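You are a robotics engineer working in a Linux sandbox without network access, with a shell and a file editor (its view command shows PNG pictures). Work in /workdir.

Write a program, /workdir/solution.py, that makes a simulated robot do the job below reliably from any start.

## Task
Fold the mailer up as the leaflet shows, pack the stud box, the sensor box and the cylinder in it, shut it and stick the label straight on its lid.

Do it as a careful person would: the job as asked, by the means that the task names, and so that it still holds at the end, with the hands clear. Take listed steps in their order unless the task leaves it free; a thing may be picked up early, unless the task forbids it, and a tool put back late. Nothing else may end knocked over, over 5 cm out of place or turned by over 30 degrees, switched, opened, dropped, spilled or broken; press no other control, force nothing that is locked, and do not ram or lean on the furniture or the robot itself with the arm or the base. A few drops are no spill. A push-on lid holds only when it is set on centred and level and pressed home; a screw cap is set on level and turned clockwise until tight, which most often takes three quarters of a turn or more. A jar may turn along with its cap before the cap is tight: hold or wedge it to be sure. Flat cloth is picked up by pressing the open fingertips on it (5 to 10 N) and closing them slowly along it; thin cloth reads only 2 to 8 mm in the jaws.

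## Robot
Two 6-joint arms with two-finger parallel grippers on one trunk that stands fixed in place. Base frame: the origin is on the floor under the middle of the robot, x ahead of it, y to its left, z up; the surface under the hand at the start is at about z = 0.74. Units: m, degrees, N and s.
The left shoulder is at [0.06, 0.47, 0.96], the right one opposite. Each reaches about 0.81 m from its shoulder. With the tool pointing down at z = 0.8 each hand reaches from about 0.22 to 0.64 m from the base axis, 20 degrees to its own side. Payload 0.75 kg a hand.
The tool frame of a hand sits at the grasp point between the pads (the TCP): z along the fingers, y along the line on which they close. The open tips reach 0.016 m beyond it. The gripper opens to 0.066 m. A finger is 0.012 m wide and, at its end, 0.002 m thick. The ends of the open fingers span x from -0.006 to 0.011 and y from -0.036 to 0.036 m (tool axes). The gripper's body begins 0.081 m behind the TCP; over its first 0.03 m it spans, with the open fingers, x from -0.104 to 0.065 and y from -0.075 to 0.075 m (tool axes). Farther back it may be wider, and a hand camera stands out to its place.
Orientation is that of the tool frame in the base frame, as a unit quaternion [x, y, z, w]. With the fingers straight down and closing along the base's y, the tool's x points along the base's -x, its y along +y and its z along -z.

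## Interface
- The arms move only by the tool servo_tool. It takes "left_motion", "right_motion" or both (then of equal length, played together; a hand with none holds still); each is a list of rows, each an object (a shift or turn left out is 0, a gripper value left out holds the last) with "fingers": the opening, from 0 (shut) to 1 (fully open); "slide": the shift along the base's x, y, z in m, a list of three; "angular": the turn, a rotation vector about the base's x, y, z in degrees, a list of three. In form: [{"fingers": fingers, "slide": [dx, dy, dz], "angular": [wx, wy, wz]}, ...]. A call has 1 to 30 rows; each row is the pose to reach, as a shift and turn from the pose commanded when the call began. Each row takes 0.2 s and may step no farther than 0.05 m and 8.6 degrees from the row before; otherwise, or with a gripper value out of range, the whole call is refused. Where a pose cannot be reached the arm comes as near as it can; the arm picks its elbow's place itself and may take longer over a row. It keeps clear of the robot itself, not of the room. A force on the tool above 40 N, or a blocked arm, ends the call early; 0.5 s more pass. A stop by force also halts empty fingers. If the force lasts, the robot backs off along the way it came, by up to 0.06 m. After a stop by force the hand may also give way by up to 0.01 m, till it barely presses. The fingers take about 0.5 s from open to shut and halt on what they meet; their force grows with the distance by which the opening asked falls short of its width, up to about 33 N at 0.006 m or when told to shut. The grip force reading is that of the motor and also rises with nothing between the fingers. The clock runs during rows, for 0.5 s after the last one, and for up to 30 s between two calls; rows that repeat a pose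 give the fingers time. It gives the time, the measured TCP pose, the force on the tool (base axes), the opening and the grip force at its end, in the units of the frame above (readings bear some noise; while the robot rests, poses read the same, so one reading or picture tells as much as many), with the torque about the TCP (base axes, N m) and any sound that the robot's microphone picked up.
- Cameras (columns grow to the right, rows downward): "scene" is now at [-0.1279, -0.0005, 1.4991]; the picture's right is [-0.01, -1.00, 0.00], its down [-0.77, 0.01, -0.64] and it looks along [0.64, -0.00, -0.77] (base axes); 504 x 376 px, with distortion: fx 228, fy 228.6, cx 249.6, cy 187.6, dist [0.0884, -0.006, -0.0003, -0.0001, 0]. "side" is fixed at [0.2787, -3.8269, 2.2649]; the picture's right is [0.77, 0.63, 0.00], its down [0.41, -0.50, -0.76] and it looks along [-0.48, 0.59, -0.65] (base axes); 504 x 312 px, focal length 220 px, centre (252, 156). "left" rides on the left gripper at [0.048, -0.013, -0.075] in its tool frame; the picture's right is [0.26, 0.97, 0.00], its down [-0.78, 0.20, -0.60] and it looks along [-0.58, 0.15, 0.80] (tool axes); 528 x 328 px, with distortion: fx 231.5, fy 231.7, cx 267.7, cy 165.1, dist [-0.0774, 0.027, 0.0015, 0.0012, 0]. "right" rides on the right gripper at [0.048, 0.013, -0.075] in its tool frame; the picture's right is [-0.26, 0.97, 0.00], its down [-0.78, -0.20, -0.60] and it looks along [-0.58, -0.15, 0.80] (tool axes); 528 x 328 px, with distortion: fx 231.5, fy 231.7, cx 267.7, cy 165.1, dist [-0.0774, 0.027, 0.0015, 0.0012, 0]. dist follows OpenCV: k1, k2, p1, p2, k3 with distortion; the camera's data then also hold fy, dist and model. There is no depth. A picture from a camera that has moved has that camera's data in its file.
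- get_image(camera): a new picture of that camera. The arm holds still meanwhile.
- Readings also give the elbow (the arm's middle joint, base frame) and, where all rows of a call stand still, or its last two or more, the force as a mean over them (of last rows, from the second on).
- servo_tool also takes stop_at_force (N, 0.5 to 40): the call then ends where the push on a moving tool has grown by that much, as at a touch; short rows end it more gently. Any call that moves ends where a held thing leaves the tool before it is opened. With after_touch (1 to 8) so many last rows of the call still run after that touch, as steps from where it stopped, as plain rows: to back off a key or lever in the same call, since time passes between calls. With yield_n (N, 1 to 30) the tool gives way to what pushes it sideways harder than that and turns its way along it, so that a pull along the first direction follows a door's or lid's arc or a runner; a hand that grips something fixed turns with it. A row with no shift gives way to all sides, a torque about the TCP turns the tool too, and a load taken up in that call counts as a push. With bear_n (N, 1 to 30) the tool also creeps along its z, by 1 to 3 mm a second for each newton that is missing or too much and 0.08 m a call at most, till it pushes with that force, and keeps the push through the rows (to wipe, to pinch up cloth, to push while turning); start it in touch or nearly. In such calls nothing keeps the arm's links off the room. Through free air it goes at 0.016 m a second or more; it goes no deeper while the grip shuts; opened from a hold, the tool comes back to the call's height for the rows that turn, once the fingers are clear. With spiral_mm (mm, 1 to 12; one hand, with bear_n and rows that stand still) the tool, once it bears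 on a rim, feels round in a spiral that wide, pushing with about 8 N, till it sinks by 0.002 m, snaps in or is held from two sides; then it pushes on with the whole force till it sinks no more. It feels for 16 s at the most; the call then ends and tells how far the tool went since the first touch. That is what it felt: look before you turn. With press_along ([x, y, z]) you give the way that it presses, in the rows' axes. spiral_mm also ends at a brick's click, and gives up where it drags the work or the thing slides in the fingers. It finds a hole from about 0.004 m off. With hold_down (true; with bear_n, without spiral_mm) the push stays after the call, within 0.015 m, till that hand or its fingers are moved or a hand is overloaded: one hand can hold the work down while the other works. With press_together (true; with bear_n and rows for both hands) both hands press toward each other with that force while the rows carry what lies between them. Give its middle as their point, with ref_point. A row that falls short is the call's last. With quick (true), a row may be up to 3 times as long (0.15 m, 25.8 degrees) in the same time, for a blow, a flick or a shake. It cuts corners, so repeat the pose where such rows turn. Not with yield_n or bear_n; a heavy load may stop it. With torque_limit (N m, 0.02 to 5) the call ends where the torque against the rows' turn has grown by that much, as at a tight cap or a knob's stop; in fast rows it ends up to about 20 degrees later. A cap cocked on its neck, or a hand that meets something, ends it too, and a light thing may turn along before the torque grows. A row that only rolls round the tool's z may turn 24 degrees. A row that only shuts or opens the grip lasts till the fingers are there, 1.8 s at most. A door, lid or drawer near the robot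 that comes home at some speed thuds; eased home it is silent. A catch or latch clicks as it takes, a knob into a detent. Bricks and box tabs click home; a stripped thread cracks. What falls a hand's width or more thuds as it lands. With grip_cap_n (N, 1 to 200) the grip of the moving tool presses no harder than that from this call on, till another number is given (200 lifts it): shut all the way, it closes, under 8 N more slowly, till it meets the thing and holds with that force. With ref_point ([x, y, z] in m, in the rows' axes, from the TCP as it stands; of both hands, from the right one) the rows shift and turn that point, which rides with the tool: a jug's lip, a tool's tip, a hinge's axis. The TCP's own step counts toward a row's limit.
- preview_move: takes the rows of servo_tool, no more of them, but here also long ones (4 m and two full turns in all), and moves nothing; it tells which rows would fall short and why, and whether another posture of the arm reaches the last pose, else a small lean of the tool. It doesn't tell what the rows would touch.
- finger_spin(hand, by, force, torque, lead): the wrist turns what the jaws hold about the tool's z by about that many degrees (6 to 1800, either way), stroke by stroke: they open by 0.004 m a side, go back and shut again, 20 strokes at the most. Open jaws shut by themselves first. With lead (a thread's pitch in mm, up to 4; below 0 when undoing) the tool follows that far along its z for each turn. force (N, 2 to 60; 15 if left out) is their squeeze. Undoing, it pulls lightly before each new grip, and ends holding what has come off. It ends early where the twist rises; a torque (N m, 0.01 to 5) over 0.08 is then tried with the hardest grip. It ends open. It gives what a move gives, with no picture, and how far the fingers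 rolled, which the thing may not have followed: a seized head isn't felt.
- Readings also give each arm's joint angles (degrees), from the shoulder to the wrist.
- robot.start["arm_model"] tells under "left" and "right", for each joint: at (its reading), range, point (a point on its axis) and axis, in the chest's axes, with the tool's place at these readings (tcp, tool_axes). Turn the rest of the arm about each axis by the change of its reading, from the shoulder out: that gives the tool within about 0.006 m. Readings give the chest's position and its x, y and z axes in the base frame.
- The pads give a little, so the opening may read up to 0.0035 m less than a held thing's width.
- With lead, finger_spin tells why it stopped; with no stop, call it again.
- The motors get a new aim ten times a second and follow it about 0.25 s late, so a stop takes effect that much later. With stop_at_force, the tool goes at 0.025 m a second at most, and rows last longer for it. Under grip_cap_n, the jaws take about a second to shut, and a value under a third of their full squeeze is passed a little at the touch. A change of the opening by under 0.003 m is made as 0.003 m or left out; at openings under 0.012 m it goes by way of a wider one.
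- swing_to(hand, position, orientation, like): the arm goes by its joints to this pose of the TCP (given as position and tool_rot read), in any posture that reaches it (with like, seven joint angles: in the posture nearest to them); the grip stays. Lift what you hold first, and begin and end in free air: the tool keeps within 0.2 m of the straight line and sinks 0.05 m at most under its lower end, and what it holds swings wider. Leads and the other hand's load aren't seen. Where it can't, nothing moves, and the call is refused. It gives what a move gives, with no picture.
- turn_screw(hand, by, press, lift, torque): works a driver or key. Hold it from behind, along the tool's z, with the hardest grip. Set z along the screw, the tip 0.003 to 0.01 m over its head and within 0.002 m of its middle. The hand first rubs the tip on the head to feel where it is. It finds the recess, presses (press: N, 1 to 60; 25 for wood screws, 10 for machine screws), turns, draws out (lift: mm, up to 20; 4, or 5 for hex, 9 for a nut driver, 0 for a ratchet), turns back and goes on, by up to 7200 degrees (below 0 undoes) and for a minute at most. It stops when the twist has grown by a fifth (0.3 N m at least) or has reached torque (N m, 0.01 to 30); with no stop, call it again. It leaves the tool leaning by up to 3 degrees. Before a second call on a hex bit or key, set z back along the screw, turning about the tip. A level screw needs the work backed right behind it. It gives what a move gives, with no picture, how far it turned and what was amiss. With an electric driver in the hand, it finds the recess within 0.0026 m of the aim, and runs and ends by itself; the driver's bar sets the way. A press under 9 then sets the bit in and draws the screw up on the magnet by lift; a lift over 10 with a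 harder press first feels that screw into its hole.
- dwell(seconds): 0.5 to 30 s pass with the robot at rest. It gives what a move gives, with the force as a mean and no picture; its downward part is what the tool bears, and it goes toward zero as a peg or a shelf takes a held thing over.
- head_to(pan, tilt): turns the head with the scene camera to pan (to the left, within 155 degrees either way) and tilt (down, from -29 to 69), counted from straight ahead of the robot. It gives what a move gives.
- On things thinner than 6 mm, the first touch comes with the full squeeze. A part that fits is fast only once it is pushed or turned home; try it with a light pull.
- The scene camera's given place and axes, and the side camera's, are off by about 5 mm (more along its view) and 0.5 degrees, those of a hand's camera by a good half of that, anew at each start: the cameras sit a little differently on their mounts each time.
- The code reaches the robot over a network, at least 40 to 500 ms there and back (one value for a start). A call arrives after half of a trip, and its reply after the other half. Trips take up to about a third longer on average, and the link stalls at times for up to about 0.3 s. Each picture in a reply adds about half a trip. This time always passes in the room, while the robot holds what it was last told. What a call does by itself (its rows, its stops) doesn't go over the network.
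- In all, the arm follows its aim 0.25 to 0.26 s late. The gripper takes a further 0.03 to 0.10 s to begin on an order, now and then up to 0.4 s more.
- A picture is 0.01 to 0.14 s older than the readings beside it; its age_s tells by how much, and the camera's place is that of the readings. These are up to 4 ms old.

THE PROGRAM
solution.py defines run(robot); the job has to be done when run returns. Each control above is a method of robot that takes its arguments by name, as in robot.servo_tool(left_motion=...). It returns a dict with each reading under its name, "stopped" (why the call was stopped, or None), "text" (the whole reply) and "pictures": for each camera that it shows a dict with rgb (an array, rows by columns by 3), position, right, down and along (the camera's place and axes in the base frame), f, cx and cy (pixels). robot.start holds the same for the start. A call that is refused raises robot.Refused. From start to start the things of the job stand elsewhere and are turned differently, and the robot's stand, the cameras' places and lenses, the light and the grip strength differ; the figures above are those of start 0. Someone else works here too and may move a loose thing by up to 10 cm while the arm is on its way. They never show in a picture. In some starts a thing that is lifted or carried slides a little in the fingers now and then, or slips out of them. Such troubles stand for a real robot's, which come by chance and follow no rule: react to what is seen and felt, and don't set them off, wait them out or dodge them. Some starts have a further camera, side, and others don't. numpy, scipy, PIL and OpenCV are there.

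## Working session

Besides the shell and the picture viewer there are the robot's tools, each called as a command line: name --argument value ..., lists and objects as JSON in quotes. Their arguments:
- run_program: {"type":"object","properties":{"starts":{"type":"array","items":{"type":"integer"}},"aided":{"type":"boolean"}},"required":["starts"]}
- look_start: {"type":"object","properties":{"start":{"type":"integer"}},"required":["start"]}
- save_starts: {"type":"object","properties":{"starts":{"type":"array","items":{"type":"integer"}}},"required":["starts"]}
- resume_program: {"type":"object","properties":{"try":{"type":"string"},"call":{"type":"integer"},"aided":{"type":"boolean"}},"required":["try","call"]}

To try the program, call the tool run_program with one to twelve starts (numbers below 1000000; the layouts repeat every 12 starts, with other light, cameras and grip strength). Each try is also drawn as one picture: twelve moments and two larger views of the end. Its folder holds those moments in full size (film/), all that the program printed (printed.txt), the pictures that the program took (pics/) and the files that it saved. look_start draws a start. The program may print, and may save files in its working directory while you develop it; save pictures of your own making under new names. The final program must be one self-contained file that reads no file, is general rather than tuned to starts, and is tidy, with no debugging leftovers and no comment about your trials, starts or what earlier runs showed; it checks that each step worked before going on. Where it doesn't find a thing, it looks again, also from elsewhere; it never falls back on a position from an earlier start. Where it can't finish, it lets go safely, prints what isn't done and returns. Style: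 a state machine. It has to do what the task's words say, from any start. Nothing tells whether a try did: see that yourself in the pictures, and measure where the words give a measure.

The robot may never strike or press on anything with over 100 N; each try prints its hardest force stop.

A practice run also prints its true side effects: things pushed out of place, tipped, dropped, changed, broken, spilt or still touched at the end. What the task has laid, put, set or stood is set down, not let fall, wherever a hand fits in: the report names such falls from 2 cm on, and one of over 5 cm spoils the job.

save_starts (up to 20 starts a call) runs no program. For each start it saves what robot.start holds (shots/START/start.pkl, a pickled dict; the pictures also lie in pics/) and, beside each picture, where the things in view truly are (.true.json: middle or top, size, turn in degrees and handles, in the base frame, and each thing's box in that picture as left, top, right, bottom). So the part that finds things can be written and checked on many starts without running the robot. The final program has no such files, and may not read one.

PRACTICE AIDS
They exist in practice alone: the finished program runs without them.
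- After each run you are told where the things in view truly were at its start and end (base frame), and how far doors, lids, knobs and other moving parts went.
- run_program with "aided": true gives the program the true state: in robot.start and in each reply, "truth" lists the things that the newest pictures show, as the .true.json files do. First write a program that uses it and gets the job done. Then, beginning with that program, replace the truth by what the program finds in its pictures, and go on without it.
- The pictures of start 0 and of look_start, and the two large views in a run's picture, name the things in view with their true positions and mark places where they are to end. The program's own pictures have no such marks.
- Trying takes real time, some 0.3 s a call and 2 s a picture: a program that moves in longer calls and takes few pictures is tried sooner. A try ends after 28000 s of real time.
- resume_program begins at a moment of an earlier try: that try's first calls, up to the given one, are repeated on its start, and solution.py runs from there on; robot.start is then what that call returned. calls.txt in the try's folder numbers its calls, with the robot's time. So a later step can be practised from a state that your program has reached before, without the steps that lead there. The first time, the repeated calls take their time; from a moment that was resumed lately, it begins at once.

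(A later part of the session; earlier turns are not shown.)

```bash
cd /workdir; cat src/70_shut.py src/75_label.py src/40_survey.py src/45_eyes.py
```

```text
# ---------------------------------------------------------------- shutting the lid

def on_lid(lid, point, axes):
    """A point and tool axes that are given on the flat blank, as they are with the lid at an angle."""
    R, t = panel_frames({'back': 90, 'lid': lid})['lid']
    return R @ point + t, R @ axes


def beside(lean, tilt, yaw=0):
    """Tool axes on the flat blank: the wrist leans outward, then swings toward the flap."""
    return rot('x', -lean) @ attitude(yaw, tilt)


WING_CREASE = np.array([185, 87, CARD / 2])
FLAP_CREASE = np.array([229.5, 55, CARD / 2])


def flap_pose(lid, flap, out=0):
    axes = rot('y', -flap) @ beside(90, 12 - flap / 12, 180)
    return on_lid(lid, polar(FLAP_CREASE, [1, 0], 40, flap) - out * axes[:, 2], axes)


def wedge(lid, flap, depth, out=0):
    """Fingers astride the edge between lid and flap, from the side; they hold the flap at the given angle."""
    axes, half = rot('y', 90 - flap / 2) @ beside(90, np.interp(lid, [-45, 20], [6, 22]), 180), np.radians(90 - flap / 2)
    point = polar([229.5, 62, CARD / 2], [1, 0], depth, 90 + flap / 2) - out * axes[:, 2]
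    return (*on_lid(lid, point, axes), min(2 * (depth + 5) * np.tan(half) + CARD / np.cos(half), 66))


def fold_flap(hand, lid):
    """Takes the tuck flap from the side and bends it far over."""
    hand.travel(*flap_pose(lid, 0, 100), 60)
    hand.go(flap_pose(lid, 0))
    hand.grip(0, rows=5)
    if hand.opening() > 1:
        hand.go(*[flap_pose(lid, flap) for flap in (25, 50, 75, 100, 120, 138, 110, 75)])
    hand.grip(30)
    hand.back_off(100)


def bend_wings(hand, lid):
    """Takes flat wings by their faces and bends them till they stay half up."""
    def wing(angle, radius=20, lean=None):
        return on_lid(lid, polar(WING_CREASE, OUTWARD, radius, angle), beside(90 - angle if lean is None else lean, 75 + lid))

    hand.travel(*wing(20, 130, 65), 60)
    hand.go(wing(10, 70, 65), wing(20, 22, 65), speed=100)
    hand.grip(0, rows=5)
    hand.go(*[wing(angle) for angle in (40, 60, 82, 60, 45)], speed=100)
    hand.grip(40)
    hand.go(wing(45, 100), speed=100)


def squeeze_wings(hand, lid):
    """Squeezes half-raised wings flat onto the lid; they spring back to upright."""
    def side(y, height):
        return on_lid(lid, [180, y, height], beside(88, 20))

    def over(angle):
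        _, y, height = polar(WING_CREASE, OUTWARD, 38, angle)
        height = max(height + 1, 4)
        return (*side(y, (height - 3) / 2), height + 3)

    hand.travel(*side(175, 15), 32)
    hand.go(side(140, 10), speed=100)
    hand.sweep(*[over(angle) for angle in (45, 60, 90, 110, 130, 145, 160)], (*side(48, 3), 0))
    hand.hands.dwell(1)
    hand.grip(66, rows=5)
    hand.go(side(58, 29), side(185, 29), speed=100)


def swing_lid(hand, lid, flap):
    """Brings the lid over, with the flap held in."""
    hand.travel(*wedge(lid - 2, flap, 12, 100)[:2], 66)
    hand.go(wedge(lid - 2, flap, 12)[:2])
    steps = ((-35, 85, 16), (-20, 95, 17), (0, 108, 18), (20, 118, 20))
    hand.sweep(wedge(lid, 75, 14), *[wedge(max(angle, min(lid, 45)), *rest) for angle, *rest in steps], speed=100)


def tuck_flap(hand):
    """Lowers the lid till the flap's rim is behind the front wall; if the rim lands on that wall, bends it farther."""
    for held in (122, 131):
        hand.sweep(wedge(45, held, 20), wedge(54, held, 20), wedge(63, held - 2, 19), wedge(71, 112, 17), speed=80)
        if hand.lag() < 11:
            return
    hand.sweep(wedge(45, 112, 17))
    raise Trouble('the flap does not go in')


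def on_lid_top(lid):
    return on_lid(lid, [205, 25, -1], DOWN)[0], attitude(-90, 0, 25)


# ---------------------------------------------------------------- the label

LID_TOP = 66.0                                # height of the shut lid in mm
LABEL_GOAL = (0, -20)                         # where the leaflet shows the label's middle on the shut mailer
LABEL_GRIP = np.array([-28, 37, 0.0])         # where the fingertips take it, on the part that overhangs the feeder
DABBING = attitude(-90, 0, 20)


class LabelGrasp:
    """A way to take the label from the hand's own side, with one finger over it and one under it."""

    def __init__(self, side, heading, pitch, flip):
        self.side, self.heading, self.pitch, self.flip = side, heading, pitch, flip
        self.point = LABEL_GRIP.copy()

    def step(self, height, pitch=None, back=0):
        """Point and tool axes in the label's frame."""
        along = rot('z', -self.heading) @ rot('y', self.pitch if pitch is None else pitch) @ [1, 0, 0]
        return self.point + [0, 0, height] - back * along, pointing(along, self.flip * np.cross(along, [0, 0, 1]))

    def taking(self):
        return [self.step(0, back=42), self.step(0), self.step(60)]

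    def laying(self):
        return [self.step(height, pitch, back) for height, pitch, back in
                ((80, 10, 0), (45, 8, -4), (32, 8, -4), (22, 10, -2), (13, 14, 0), (5, 24, 0), (16, 24, 27), (55, 24, 75))]


def label_goal(mailer):
    return Place(*mailer.world([*LABEL_GOAL, 0])[:2], mailer.angle, mailer.rise + LID_TOP * MM)


def choose_label_grasp(hands, bench):
    """The roomiest way to take the label that also lets it be laid on the lid."""
    blocks = bench.blocks(without=['label', 'deck', 'left base', 'right base', 'lid', 'flap'])
    goal, options = Thing(label_goal(bench.mailer.place)), []
    for grasp in [LabelGrasp(*g) for g in itertools.product(SIDES, range(40, 116, 5), (22, 30, 38), (1, -1))]:
        hand = Hand(hands, bench, bench.label, grasp.side)
        poses = [hand.pose(*s) for s in grasp.taking()]
        poses += [(p - [5 * MM, 0, 0], R) for p, R in poses[::-1]] + [hand.at(goal).pose(*s) for s in grasp.laying()[::2]]
        postures = list(itertools.takewhile(lambda q: q is not None, (hand.arm.reach(*pose) for pose in poses)))
        if len(postures) == len(poses) and all(q[4] > np.radians(12) and max(abs(q[[3, 5]])) < np.radians(160) for q in postures):
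            taking = gaps(*hand.arm.spheres(postures[:3], 24 * MM), blocks).min() / MM
            laying = gaps(*hand.arm.spheres(postures[6:], 0), blocks)[:, 10:].min() / MM
            if taking > 4 and laying > -2:
                options.append((min(taking, 9) + min(laying, 4) - abs(grasp.heading - 75) / 20 - grasp.pitch / 3
                                - 3 * (grasp.side == 'left') + grasp.flip / 2, grasp, postures[:6]))
    for _, grasp, postures in sorted(options, key=lambda option: -option[0]):
        if hands.allows(grasp.side, postures):
            return grasp
    raise Trouble('there is no way to take the label')


def dab(hand, y):
    """Presses the label down with both fingertips, one near each long edge."""
    hand.go(([0, y, 14], DABBING))
    hand.settle()
    hand.go(([0, y, 2], DABBING), speed=30)
    hand.press([0, 0, -5])


def survey_poses(side, place):
    """Poses from which a hand camera sees much of the flat blank, with the wrist held in different ways."""
    s = SIGN[side]
    middle = Place(np.clip(place.x, 0.30, 0.36), s * max(s * place.y, -0.05), 0)
    return [middle.pose([x, s * y, z], attitude(s * yaw, 0, s * lean)) for x, y, z, yaw, lean in
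            ((0, 150, 125, -90, 0), (90, 110, 105, -135, 5), (10, 110, 85, -85, 30), (0, 60, 60, -60, 15),
             (-30, 70, 80, -5, 30))]


def overview_poses(side):
    """Poses from which a hand camera looks over its half of the bench."""
    s = SIGN[side]
    return [Place(0, 0, 0).pose([380, s * y, 240], attitude(-90 * s, 0, s * lean)) for y, lean in ((260, 8), (400, 4), (520, -10))]


# ---------------------------------------------------------------- keeping track of the things

class Eyes:
    """Takes pictures and brings the bench's beliefs up to date."""

    def __init__(self, hands, bench):
        self.hands, self.bench = hands, bench
        self.balances, self.scene_error = {}, np.zeros(6)

    def shoot(self, name):
        picture = self.hands.robot.get_image(camera=name)['pictures'][name]
        if name not in self.balances:
            self.balances[name] = View(picture, self.hands.arms, name).bench_balance()
        view = View(picture, self.hands.arms, name, self.balances[name])
        if name == 'scene':
            view.camera = nudged(view.given, self.scene_error)
        return view

    def posed(self, place):
        return mailer_frames(place, self.bench.folds)

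    def find_blank(self, views):
        """Seeks the mailer all over the bench. Gives its place, or None."""
        share, place = MAILER.seek(self.posed, Place(0.36, 0.08, 0), views, (180, 240), 8, np.arange(-72, 73, 4))
        return MAILER.refine(self.posed, place, views, (10, 6, 4, 3)) if share > 0.35 else None

    def calibrate(self, views):
        """Finds the errors of the arms and cameras from many views of the mailer at rest."""
        arms, place = self.hands.arms, self.bench.mailer.place
        mounts = {side: fit_mount([view for view in views if view.name == side]) for side in SIDES}
        for rough in (True, False):
            sightings = []
            for view in views:
                (c, R), weights, match = fit_camera(view, self.posed(place), rough)
                sightings += [(view, (place.local(c), place.R.T @ R), weights)] * (match > 25)
            if min(sum(view.name == side for view, _, _ in sightings) for side in SIDES) < 3:
                raise Trouble('the hand cameras do not see the mailer')
            cals, self.scene_error, place = fit_errors(arms, self.scene_error, sightings, place, mounts)
            for side in SIDES:
                arms[side].cal = cals[side].copy()
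            for view in views:
                view.camera = view.arm.camera(view.q) if view.arm else nudged(view.given, self.scene_error)
        self.bench.mailer.place = place

    def see_mailer(self, changed):
        """Finds the mailer's place and folds; `changed` gives the former angles of folds that should just have changed."""
        bench, views = self.bench, [self.shoot(name) for name in ('scene', *SIDES)]
        colours = [view.colour('card') for view in views]

        def match(place, folds):
            frames = mailer_frames(place, folds)
            return sum(MAILER.match(frames, view, colour) for view, colour in zip(views, colours))

        guesses, before, hoped = [], {**bench.folds, **changed}, dict(bench.folds)
        for folds in (hoped, before) if hoped != before else (hoped,):
            pose = functools.partial(mailer_frames, folds=folds)
            found = MAILER.seek(pose, bench.mailer.place, views[:1], (120, 120), 6, np.arange(-40, 41, 4))[1]
            for place, trust in ((bench.mailer.place, 12), (found, 0)):
                place = MAILER.refine(pose, place, views, (8, 5, 3))
                guesses.append((match(place, folds) + trust, place, folds))
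        _, place, folds = max(guesses, key=lambda guess: guess[0])

        def doubt(name, angle):
            return min(abs(angle - hoped[name]), abs(angle - before[name]) + 8) / 12

        for steps in (np.arange(-45, 46, 5), np.arange(-18, 19, 3)):
            for name in [name for name in PANELS if name in changed and 'top' not in name]:
                tried = [{**folds, name: folds[name] + step} for step in steps]
                if name == 'back':
                    tried += [{**option, 'lid': folds['lid'] - step} for option, step in zip(tried, steps)]
                folds = max(tried, key=lambda option: match(place, option) - doubt(name, option[name]))
        loose = [name for name in PANELS if name in changed or abs(folds[name]) > 4 and name not in bench.locked]

        def unpack(x):
            return place.shifted(*x[:3]), {**folds, **dict(zip(loose, x[3:]))}

        x = MAILER.fit(lambda x: mailer_frames(*unpack(x)), [0, 0, 0] + [folds[name] for name in loose],
                       [0.005, 0.005, 3] + [8 if name in changed else 3 for name in loose], views, (7, 4, 3, 2))[0]
        place, folds = unpack(x)
        if match(place, folds) < 25:
            raise Trouble('the mailer is not to be seen')
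        bench.mailer.place = place
        bench.folds.update(folds)

    def find_item(self, name, views, around=None):
        """Seeks an item near a place, or all over the bench. Gives its place, or None."""
        shape, others = ITEM_SHAPES[name], self.bench.blocks(without=[name, 'bench', 'deck', *PANELS])
        views = [view.without(others.values()) for view in views]
        if not around:
            around = shape.seek(shape.at, Place(0.42, 0.26, 0), views, (216, 344), 8, np.arange(-90, 90, 15))[1]
        share, place, view = max(((*shape.seek(shape.at, around, [view], (24, 24), 4, np.arange(-24, 25, 6)), view)
                                  for view in views), key=lambda found: found[0])
        return shape.refine(shape.at, place, [view], (6, 4, 2, 2)) if share > 0.3 else None

    def find_held(self, name, side, grip):
        """How far (mm) an item has slid along itself and upward in a hand; `grip` is its own pose in the tool frame."""
        shape, view = ITEM_SHAPES[name], self.shoot(side)
        p, R = view.arm.pose()

        def frames(x):
            axes = R @ grip[1] @ rot('y', x[2])
            return axes @ shape.turns, p + R @ (grip[0] + grip[1] @ [x[0], x[3], x[1]] * MM) + shape.middles * MM @ axes.T

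        colour = cv2.morphologyEx(view.colour(shape.colour), cv2.MORPH_CLOSE, np.ones((31, 31)))
        rough = max(itertools.product(range(-16, 17, 4), (-8, -4, 0), [0], [0]),
                    key=lambda x: shape.match(frames(x), view, colour) - 0.2 * np.hypot(*x[:2]))
        return shape.fit(frames, np.array(rough, float), [5, 3, 3, 1], [view], (5, 3, 2), play=[1e-4] * 6)[0][:2]

    def find_label(self, views, around=Place(0.42, -0.30, 0, FEEDER_HEIGHT * MM), reach=200, rise=0.0):
        """Seeks the label at the height of a place and within reach of it. Gives its place, or None."""
        views = [view.without([self.bench.blocks()['leaflet']]) for view in views] if reach > 30 else views
        share, place = LABEL_SHAPE.seek(LABEL_SHAPE.at, around, views, (reach, reach), 4, np.linspace(-1, 1, 25) * min(reach, 60))
        found = share > (0.55 if reach > 30 else 0.4)
        return LABEL_SHAPE.refine(LABEL_SHAPE.at, place, views, (6, 4, 2, 2), rise) if found else None

    def find_held_label(self, views, around, grip):
        """Seeks the label as it droops from fingers at a point over a place. Gives the place under it, or None."""
        level = unit(grip * [1, 1, 0])

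        def frames(place, droop=17, roll=0):
            turn = spin(np.radians(droop) * np.cross(level, [0, 0, 1]) + np.radians(roll) * level)
            return (place.R @ turn)[None], place.world(grip - turn @ (grip * [1, 1, 0]))[None]

        share, place = LABEL_SHAPE.seek(frames, around, views, (24, 24), 4, np.arange(-24, 25, 2))
        x = LABEL_SHAPE.fit(lambda x: frames(place.shifted(*x[:4]), *x[4:]), np.array([0, 0, 0, 0, 17.0, 0]),
                            [0.01, 0.01, 5, 0.002, 4, 4], views, (8, 6, 4, 2))[0]
        return place.shifted(*x[:3]) if share > 0.3 else None
```

```bash
cd /workdir; cat src/30_view.py src/33_shape.py
```

```text
# ---------------------------------------------------------------- pictures

BENCH_COLOUR = np.array([0.92, 1.0, 1.12])    # red, green and blue of the bench top in a balanced picture
DECK_EDGE = (0.140, 0.90)                     # x and z of the edge that hides the near bench from the scene camera
FINGER_HULL = np.array([(-2, 0, 16), (8.5, 0, 16), (-17, 1, -40), (-20, 5, -62), (10, 0, -62), (10, 32, -62), (12, 33, -42),
                        (26, 3, -44), (26, 25, -44), (26, 27, -56)])
TINTS = {'card': (0.14, 0.40), 'plain': (0.015, 0.13), 'orange': (0.1, 1.0)}


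class View:
    """A picture, and where the arms were when it was taken."""

    def __init__(self, picture, arms, name, balance=1.0):
        self.name, self.arm = name, arms.get(name)
        self.lens = (picture['f'], picture.get('fy', picture['f']), picture['cx'], picture['cy'])
        self.dist = np.array(picture.get('dist', np.zeros(5)), float)
        if self.arm:
            self.q, self.camera = self.arm.q.copy(), self.arm.camera()
        else:
            axes = np.array([picture['right'], picture['down'], picture['along']]).T
            self.given = self.camera = np.array(picture['position']), Rotation.from_matrix(axes).as_matrix()
        self.rgb = cv2.GaussianBlur(np.asarray(picture['rgb'], np.float32), (0, 0), 0.6) * np.float32(balance)
        self.gray = self.rgb.mean(2)
        self.tint = (self.rgb[..., 0] - self.rgb[..., 2]) / (3 * self.gray + 12)
        self.clear = self.unhidden(arms)

    def unhidden(self, arms):
        """Marks the pixels whose rays pass clear of both arms and of the robot's deck."""
        (c, R), (fx, fy, cx, cy), size = self.camera, self.lens, self.gray.shape[::-1]
        uv = np.stack(np.meshgrid(np.arange(1.5, size[0], 4), np.arange(1.5, size[1], 4)), -1)
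        flat = cv2.undistortPoints(uv.reshape(-1, 1, 2), np.array([[fx, 0, cx], [0, fy, cy], [0, 0, 1]]), self.dist)[:, 0]
        rays = unit(np.c_[flat, np.ones(len(flat))]) @ R.T
        clear = (c[0] + rays[:, 0] * (DECK_EDGE[1] - c[2]) / rays[:, 2] > DECK_EDGE[0]) | bool(self.arm)
        for arm in arms.values():
            if arm is not self.arm:
                (middles,), radii = arm.spheres(arm.q, arm.width)
                along = rays @ (middles - c).T
                clear &= ((along < 0) | (((middles - c) ** 2).sum(1) - along ** 2 > (radii + 4 * MM) ** 2)).all(1)
        mask = cv2.resize(clear.reshape(uv.shape[:2]).astype(np.uint8), size, interpolation=cv2.INTER_NEAREST)
        if self.arm:
            p, axes = self.arm.pose(self.q)
            for sign in (1, -1):
                finger = p + (FINGER_HULL * MM + [0, self.arm.width / 2, 0]) * [1, sign, 1] @ axes.T
                cv2.fillConvexPoly(mask, cv2.convexHull(np.round(self.project(finger)).astype(np.int32)), 0)
        return cv2.erode(mask, np.ones((5, 5))).astype(np.float32)

    def bench_balance(self):
        """The colour gains that give the bench top its known colour."""
        x, y = np.meshgrid(np.arange(0.2, 0.62, 0.01), np.arange(-0.45, 0.6, 0.01))
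        uv = self.project(np.stack([x, y, np.full_like(x, TABLE)], -1))
        rgb = self.sample(self.rgb, uv)[self.sample(self.clear, uv) > 0.9] + 1
        warmth = rgb[:, 0] / rgb[:, 2]
        bench = np.median(rgb[warmth < np.percentile(warmth, 10) * 1.25], axis=0)
        return BENCH_COLOUR * bench[1] / bench

    def without(self, blocks):
        """The same view, with whatever these blocks cover counted as hidden."""
        view = copy.copy(self)
        view.clear = self.clear.copy()
        for middle, axes, half in blocks:
            corners = middle + (np.array(list(itertools.product((-1, 1), repeat=3))) * (half + 3 * MM)) @ axes.T
            if np.all(unit(corners - self.camera[0]) @ self.camera[1][:, 2] > 0.3):
                cv2.fillConvexPoly(view.clear, cv2.convexHull(np.round(self.project(corners)).astype(np.int32)), 0)
        return view

    def colour(self, name):
        """From +1 where a pixel has a kind of colour to -1 where it has another; 0 where it is hidden or too dark."""
        if name == 'white':
            shade = self.rgb.min(2)
            return np.clip((shade / np.float32(np.percentile(shade, 99.5)) - 0.72) / 0.08, -1, 1) * self.clear
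        low, high = TINTS[name]
        redness = self.rgb @ np.float32([1, -2, 1]) / (3 * self.gray + 12) - 0.06 if name == 'orange' else 1
        inside = np.clip(np.minimum(np.minimum(self.tint - low, high - self.tint), redness) / 0.03, -1, 1)
        if name == 'plain':
            inside = cv2.morphologyEx(inside, cv2.MORPH_OPEN, np.ones((3, 3)))
        return inside * np.clip((self.gray - (30 if name == 'plain' else 16) * (self.tint > -0.02)) / 12, 0, 1) * self.clear

    def project(self, points, camera=None):
        c, R = camera or self.camera
        X = (np.asarray(points) - c) @ R
        z = np.maximum(X[..., 2], 1e-3)
        x, y = X[..., 0] / z, X[..., 1] / z
        k1, k2, p1, p2, _ = self.dist
        r2 = np.minimum(x * x + y * y, 4.0)
        g = 1 + k1 * r2 + k2 * r2 * r2
        fx, fy, cx, cy = self.lens
        return np.stack([fx * (x * g + 2 * p1 * x * y + p2 * (r2 + 2 * x * x)) + cx,
                         fy * (y * g + p1 * (r2 + 2 * y * y) + 2 * p2 * x * y) + cy], -1)

    def sample(self, image, uv):
        """The values of an image at rows of pixels; 0 outside it."""
        uv = np.clip(uv, -9, 9999).astype(np.float32).reshape(-1, uv.shape[-2], 2)
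        return cv2.remap(image, uv, None, cv2.INTER_LINEAR)

    def normals(self, points, tangents, outward, camera=None):
        """Pixels of edge points and the edge's normals there, pointing outward."""
        uv = self.project(points, camera)
        t = unit(self.project(points + tangents * MM, camera) - uv)
        n = np.stack([t[:, 1], -t[:, 0]], -1)
        return uv, n * np.sign(((self.project(points + outward * MM, camera) - uv) * n).sum(1))[:, None]


def nudged(camera, change):
    """A camera's pose after a shift and a turn."""
    return camera[0] + change[:3], spin(change[3:]) @ camera[1]


def robust_step(J, r, scale, prior):
    """The step x that best makes J x = r, with outliers beyond scale, and its information matrix."""
    x = np.zeros(J.shape[1])
    for _ in range(6):
        w = 1 / (1 + ((r - J @ x) / scale) ** 2)
        A = J.T @ (J * w[:, None])
        x = np.linalg.solve(A + prior, J.T @ (w * r))
    return x, A


# ---------------------------------------------------------------- shapes in pictures

class Shape:
    """Flat convex plates of one colour. They are posed by frames: a turn and a shift for each plate."""

    def __init__(self, colour, outlines, thickness, step, keep=lambda x, y: True):
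        self.colour, self.half = colour, thickness / 2 * MM
        self.bounds = np.zeros((len(outlines), max(map(len, outlines)), 3))
        rows = []
        for plate, outline in enumerate(outlines):
            corners = np.array(outline, float)
            for k, (a, b) in enumerate(zip(corners, np.roll(corners, -1, 0))):
                along = unit(b - a)
                out = np.array([along[1], -along[0]])
                out *= np.sign(out @ (a - corners.mean(0)))
                self.bounds[plate, k] = (*out, -out @ a * MM)
                n = round(np.linalg.norm(b - a) / step)
                rows += [(plate, *p * MM, 0, *along, 0, *out, 0) for p in np.linspace(a, b, 2 * n + 1)[1::2] if keep(*p)]
        rows = np.array(rows)
        self.plates, self.points, self.tangents, self.outward = rows[:, 0].astype(int), rows[:, 1:4], rows[:, 4:7], rows[:, 7:]

    def rim(self, frames, view, camera):
        """The edges that a view shows: their plates, points on those, ways along and across, and which lie on the outline."""
        (R, t), c = frames, camera[0]
        turns = R[self.plates]
        points, along, outward = (np.einsum('nij,nj->ni', turns, v) for v in (self.points, self.tangents, self.outward))
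        rays = points + t[self.plates] - c
        across = unit(np.cross(along, rays))
        across *= np.where((across * outward).sum(1) < 0, -1, 1)[:, None]
        face = self.half * np.sign((across * turns[:, :, 2]).sum(1))[:, None]
        reach = np.linalg.norm(rays, axis=1)
        probes = (rays + face * turns[:, :, 2] + across * (2 * reach / view.lens[0])[:, None]) @ R
        eyes = np.einsum('pij,pi->pj', R, c - t)[:, None]
        s = -eyes[..., 2] / (probes[..., 2] + 1e-12)
        hits = (eyes + s[..., None] * probes)[..., :2] @ self.bounds[:, :, :2].transpose(0, 2, 1) + self.bounds[:, None, :, 2]
        behind = np.where((hits <= 0).all(2) & (s > 0), (s - 1) * reach, np.inf)
        gap, backing = behind.min(0), behind.argmin(0)
        height, slant = (np.abs((R[backing, :, 2] * v).sum(1)) for v in (rays + c - t[backing], turns[:, :, 2]))
        seen = np.isinf(gap) | (gap > -5 * MM - 4 * reach / view.lens[0]) & ((slant < 0.9) | (height > 8 * MM))
        seen &= (rays @ camera[1][:, 2] > 0.03) & (np.abs((along * rays).sum(1)) < 0.95 * reach)
        return self.plates[seen], (self.points + face * [0, 0, 1])[seen], along[seen], across[seen], np.isinf(gap[seen])

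    @staticmethod
    def placed(frames, plates, points):
        return np.einsum('nij,nj->ni', frames[0][plates], points) + frames[1][plates]

    def match(self, frames, view, colour, camera=None):
        """How well a view bears out the edges: the colour has to end at the outline, and the shade to change at the rest."""
        camera = camera or view.camera
        plates, points, along, across, outline = self.rim(frames, view, camera)
        if not len(plates):
            return 0.0
        points = self.placed(frames, plates, points)
        uv, n = view.normals(points, along, across, camera)
        pixel = np.linalg.norm(points - camera[0], axis=1) / view.lens[0]
        line = uv[:, None] + (np.maximum(3 * MM / pixel, 1.2)[:, None] * [-2.5, -1, 1, 2.5])[..., None] * n[:, None]
        kind, shade = view.sample(colour, line), np.log(view.sample(view.gray, line) + 8)
        known = view.sample(view.clear, line).min(1)
        edge = np.where(outline, kind @ [0.25, 0.25, -0.25, -0.25] - 0.25,
                        np.minimum(np.abs(shade[:, 1] - shade[:, 2]) / 0.2, 1) * 0.5 * (kind.min(1) > 0) - 0.2)
        return float(known @ (edge + 0.5 * np.minimum(kind[:, 0], 0)))

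    def edges(self, frames, view, camera, colour, radius):
        """Seeks the edges within a radius (m). Gives plates, points, pixels, normals, offsets and weights of those found."""
        plates, points, along, across, outline = self.rim(frames, view, camera)
        if not len(plates):
            return plates, points, np.zeros((0, 2)), np.zeros((0, 2)), np.zeros(0), np.zeros(0)
        world = self.placed(frames, plates, points)
        uv, n = view.normals(world, along, across, camera)
        pixel = np.linalg.norm(world - camera[0], axis=1) / view.lens[0]
        limit = np.clip(radius / pixel, 1.5, 20)
        s = np.arange(-np.ceil(limit.max()) - 2, np.ceil(limit.max()) + 2.1, 0.5)
        line = uv[:, None] + s[None, :, None] * n[:, None]
        kind, clear, rgb = (view.sample(image, line) for image in (colour, view.clear, view.rgb))
        slope = np.linalg.norm(rgb[:, 5:-3] - rgb[:, 3:-5], axis=2)
        fits = np.where(outline[:, None], kind[:, 8:] < 0.1, (kind[:, 8:] > 0) & (slope > 0.08 * rgb[:, 4:-4].mean(2)))
        fits &= (kind[:, :-8] > 0.1) & (clear[:, 8:] > 0.9) & (np.abs(s[4:-4]) <= limit[:, None])
        score = slope * fits * np.exp(-0.5 * (s[4:-4] / limit[:, None]) ** 2)
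        peak = np.clip(score.argmax(1), 1, score.shape[1] - 2)
        a, b, c = (slope[np.arange(len(peak)), peak + k] for k in (-1, 0, 1))
        offset = s[4:-4][peak] + 0.25 * np.clip((c - a) / np.maximum(2 * b - a - c, 1e-3), -2, 2)
        weight = np.where(outline, 1, 0.5) / np.hypot(0.4, 1.0 * MM / pixel)
        found = score.max(1) > 1.5
        return [v[found] for v in (plates, points, uv, n, offset, weight)]

    def fit(self, pose, mean, spread, views, radii, start=None, play=None):
        """The values, near mean, for which the frames pose(values) best fit the edges in the views.

        Each camera may shift and turn by its play. Also gives the cameras' changes and the information matrix."""
        count, colours = len(mean), [view.colour(self.colour) for view in views]
        spread = np.r_[spread, np.ravel([play or CAMERA_PLAY[view.name] for view in views])]
        mean = np.r_[mean, np.zeros(6 * len(views))]
        x = mean.copy()
        x[:count] = x[:count] if start is None else start
        for radius in radii:
            frames, J, r = pose(x[:count]), [], []
            others = [pose(x[:count] + 1e-3 * step) for step in np.diag(spread[:count])]
            for k, (view, colour) in enumerate(zip(views, colours)):
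                own = slice(count + 6 * k, count + 6 * k + 6)
                camera = nudged(view.camera, x[own])
                plates, points, uv, n, offset, weight = self.edges(frames, view, camera, colour, radius * MM)
                moves = [view.project(self.placed(f, plates, points), camera) for f in others]
                moves += [view.project(self.placed(frames, plates, points), nudged(view.camera, x[own] + 1e-3 * step))
                          for step in np.diag(spread[own])]
                rows = np.zeros((len(uv), len(x)))
                rows[:, np.r_[:count, own]] = (((np.array(moves) - uv) * n).sum(2) * weight * 1e3).T
                J.append(rows / SAMPLE_NOISE)
                r.append(offset * weight / SAMPLE_NOISE)
            J, r, z = np.vstack(J), np.concatenate(r), (x - mean) / spread
            z, information = robust_step(J, r + J @ z, max(1.0, radius / 4) / SAMPLE_NOISE, np.eye(len(x)))
            x = mean + z * spread
        return x[:count], x[count:].reshape(-1, 6), information / np.outer(spread, spread)

    def seek(self, pose, place, views, reach, step, turns):
        """Tries the frames pose(place) at all shifts within reach (mm along x and y) and at several turns.

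        Gives the share of the outline that fits at the best place, and that place."""
        xs, ys = (np.arange(-(r // step), r // step + 1) * step * MM for r in reach)
        shifts = np.stack(np.meshgrid(xs, ys, [0.0]), -1).reshape(-1, 1, 3)
        scores, shown = np.zeros((2, len(turns), len(shifts)))
        for view in views:
            size = 2 * int(4 * MM * view.lens[0] / np.linalg.norm(place.origin - view.camera[0])) + 1
            colour = cv2.morphologyEx(view.colour(self.colour), cv2.MORPH_CLOSE, np.ones((size, size)))
            for i, turn in enumerate(turns):
                frames = pose(place.shifted(0, 0, turn))
                plates, points, _, across, outline = self.rim(frames, view, view.camera)
                pick = np.flatnonzero(outline)[::1 + outline.sum() // 60]
                points, across = self.placed(frames, plates[pick], points[pick]), across[pick] * 1.3 * step * MM
                if len(pick):
                    inner, outer = (view.project(shifts + points + d * across) for d in (-1, 1))
                    clear, inner, outer = view.sample(view.clear, outer), view.sample(colour, inner), view.sample(colour, outer)
                    scores[i] += (np.minimum(inner, -outer) * clear).mean(1)
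                    shown[i] += clear.mean(1)
        scores /= shown + 0.2
        i, k = np.unravel_index(scores.argmax(), scores.shape)
        return scores[i, k], place.shifted(*shifts[k, 0, :2], turns[i])

    def refine(self, pose, place, views, radii, rise=0.0):
        """The place, near a given one, at which the frames pose(place) fit the views best."""
        change = self.fit(lambda x: pose(place.shifted(*x)), np.zeros(4), [0.01, 0.01, 5, rise + 1e-5], views, radii)[0]
        return place.shifted(*change)


def rectangle(length, width):
    return mirrored([(-length / 2, width / 2), (length / 2, width / 2)])


class Cuboid(Shape):
    """A block that stands on the bench; with no height, a sheet."""

    def __init__(self, colour, length, width, height):
        faces = [(np.eye(3), [0, 0, height], length, width)]
        for s in (1, -1) if height else ():
            faces += [(rot('y', 90), [s * length / 2, 0, height / 2], height, width),
                      (rot('x', 90), [0, s * width / 2, height / 2], length, height)]
        super().__init__(colour, [rectangle(*face[2:]) for face in faces], 0, 6)
        self.turns, self.middles = (np.array([face[k] for face in faces]) for k in (0, 1))

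    def at(self, place):
        return place.R @ self.turns, place.world(self.middles)


def mailer_frames(place, folds):
    R, t = map(np.array, zip(*panel_frames(folds).values()))
    return place.R @ R, place.world(t + R[:, :, 2] * CARD / 2)


SAMPLE_NOISE = 2.5                            # edge points err together, so each counts for less
CAMERA_PLAY = {name: [shift * MM] * 3 + [np.radians(turn)] * 3
               for name, shift, turn in (('scene', 1.5, 0.1), ('left', 1.5, 0.4), ('right', 1.5, 0.4))}
MAILER = Shape('card', [panel[3] for panel in PANELS.values()], CARD, 8,
               lambda x, y: not (abs(y) > 229 and 15 < abs(x) < 45 or x < -119 and abs(y) < 13))
ITEM_SHAPES = {name: Cuboid('orange' if name == 'sensor box' else 'plain', *size) for name, size in ITEMS.items()}
LABEL_SHAPE = Cuboid('white', *LABEL, 0)
```

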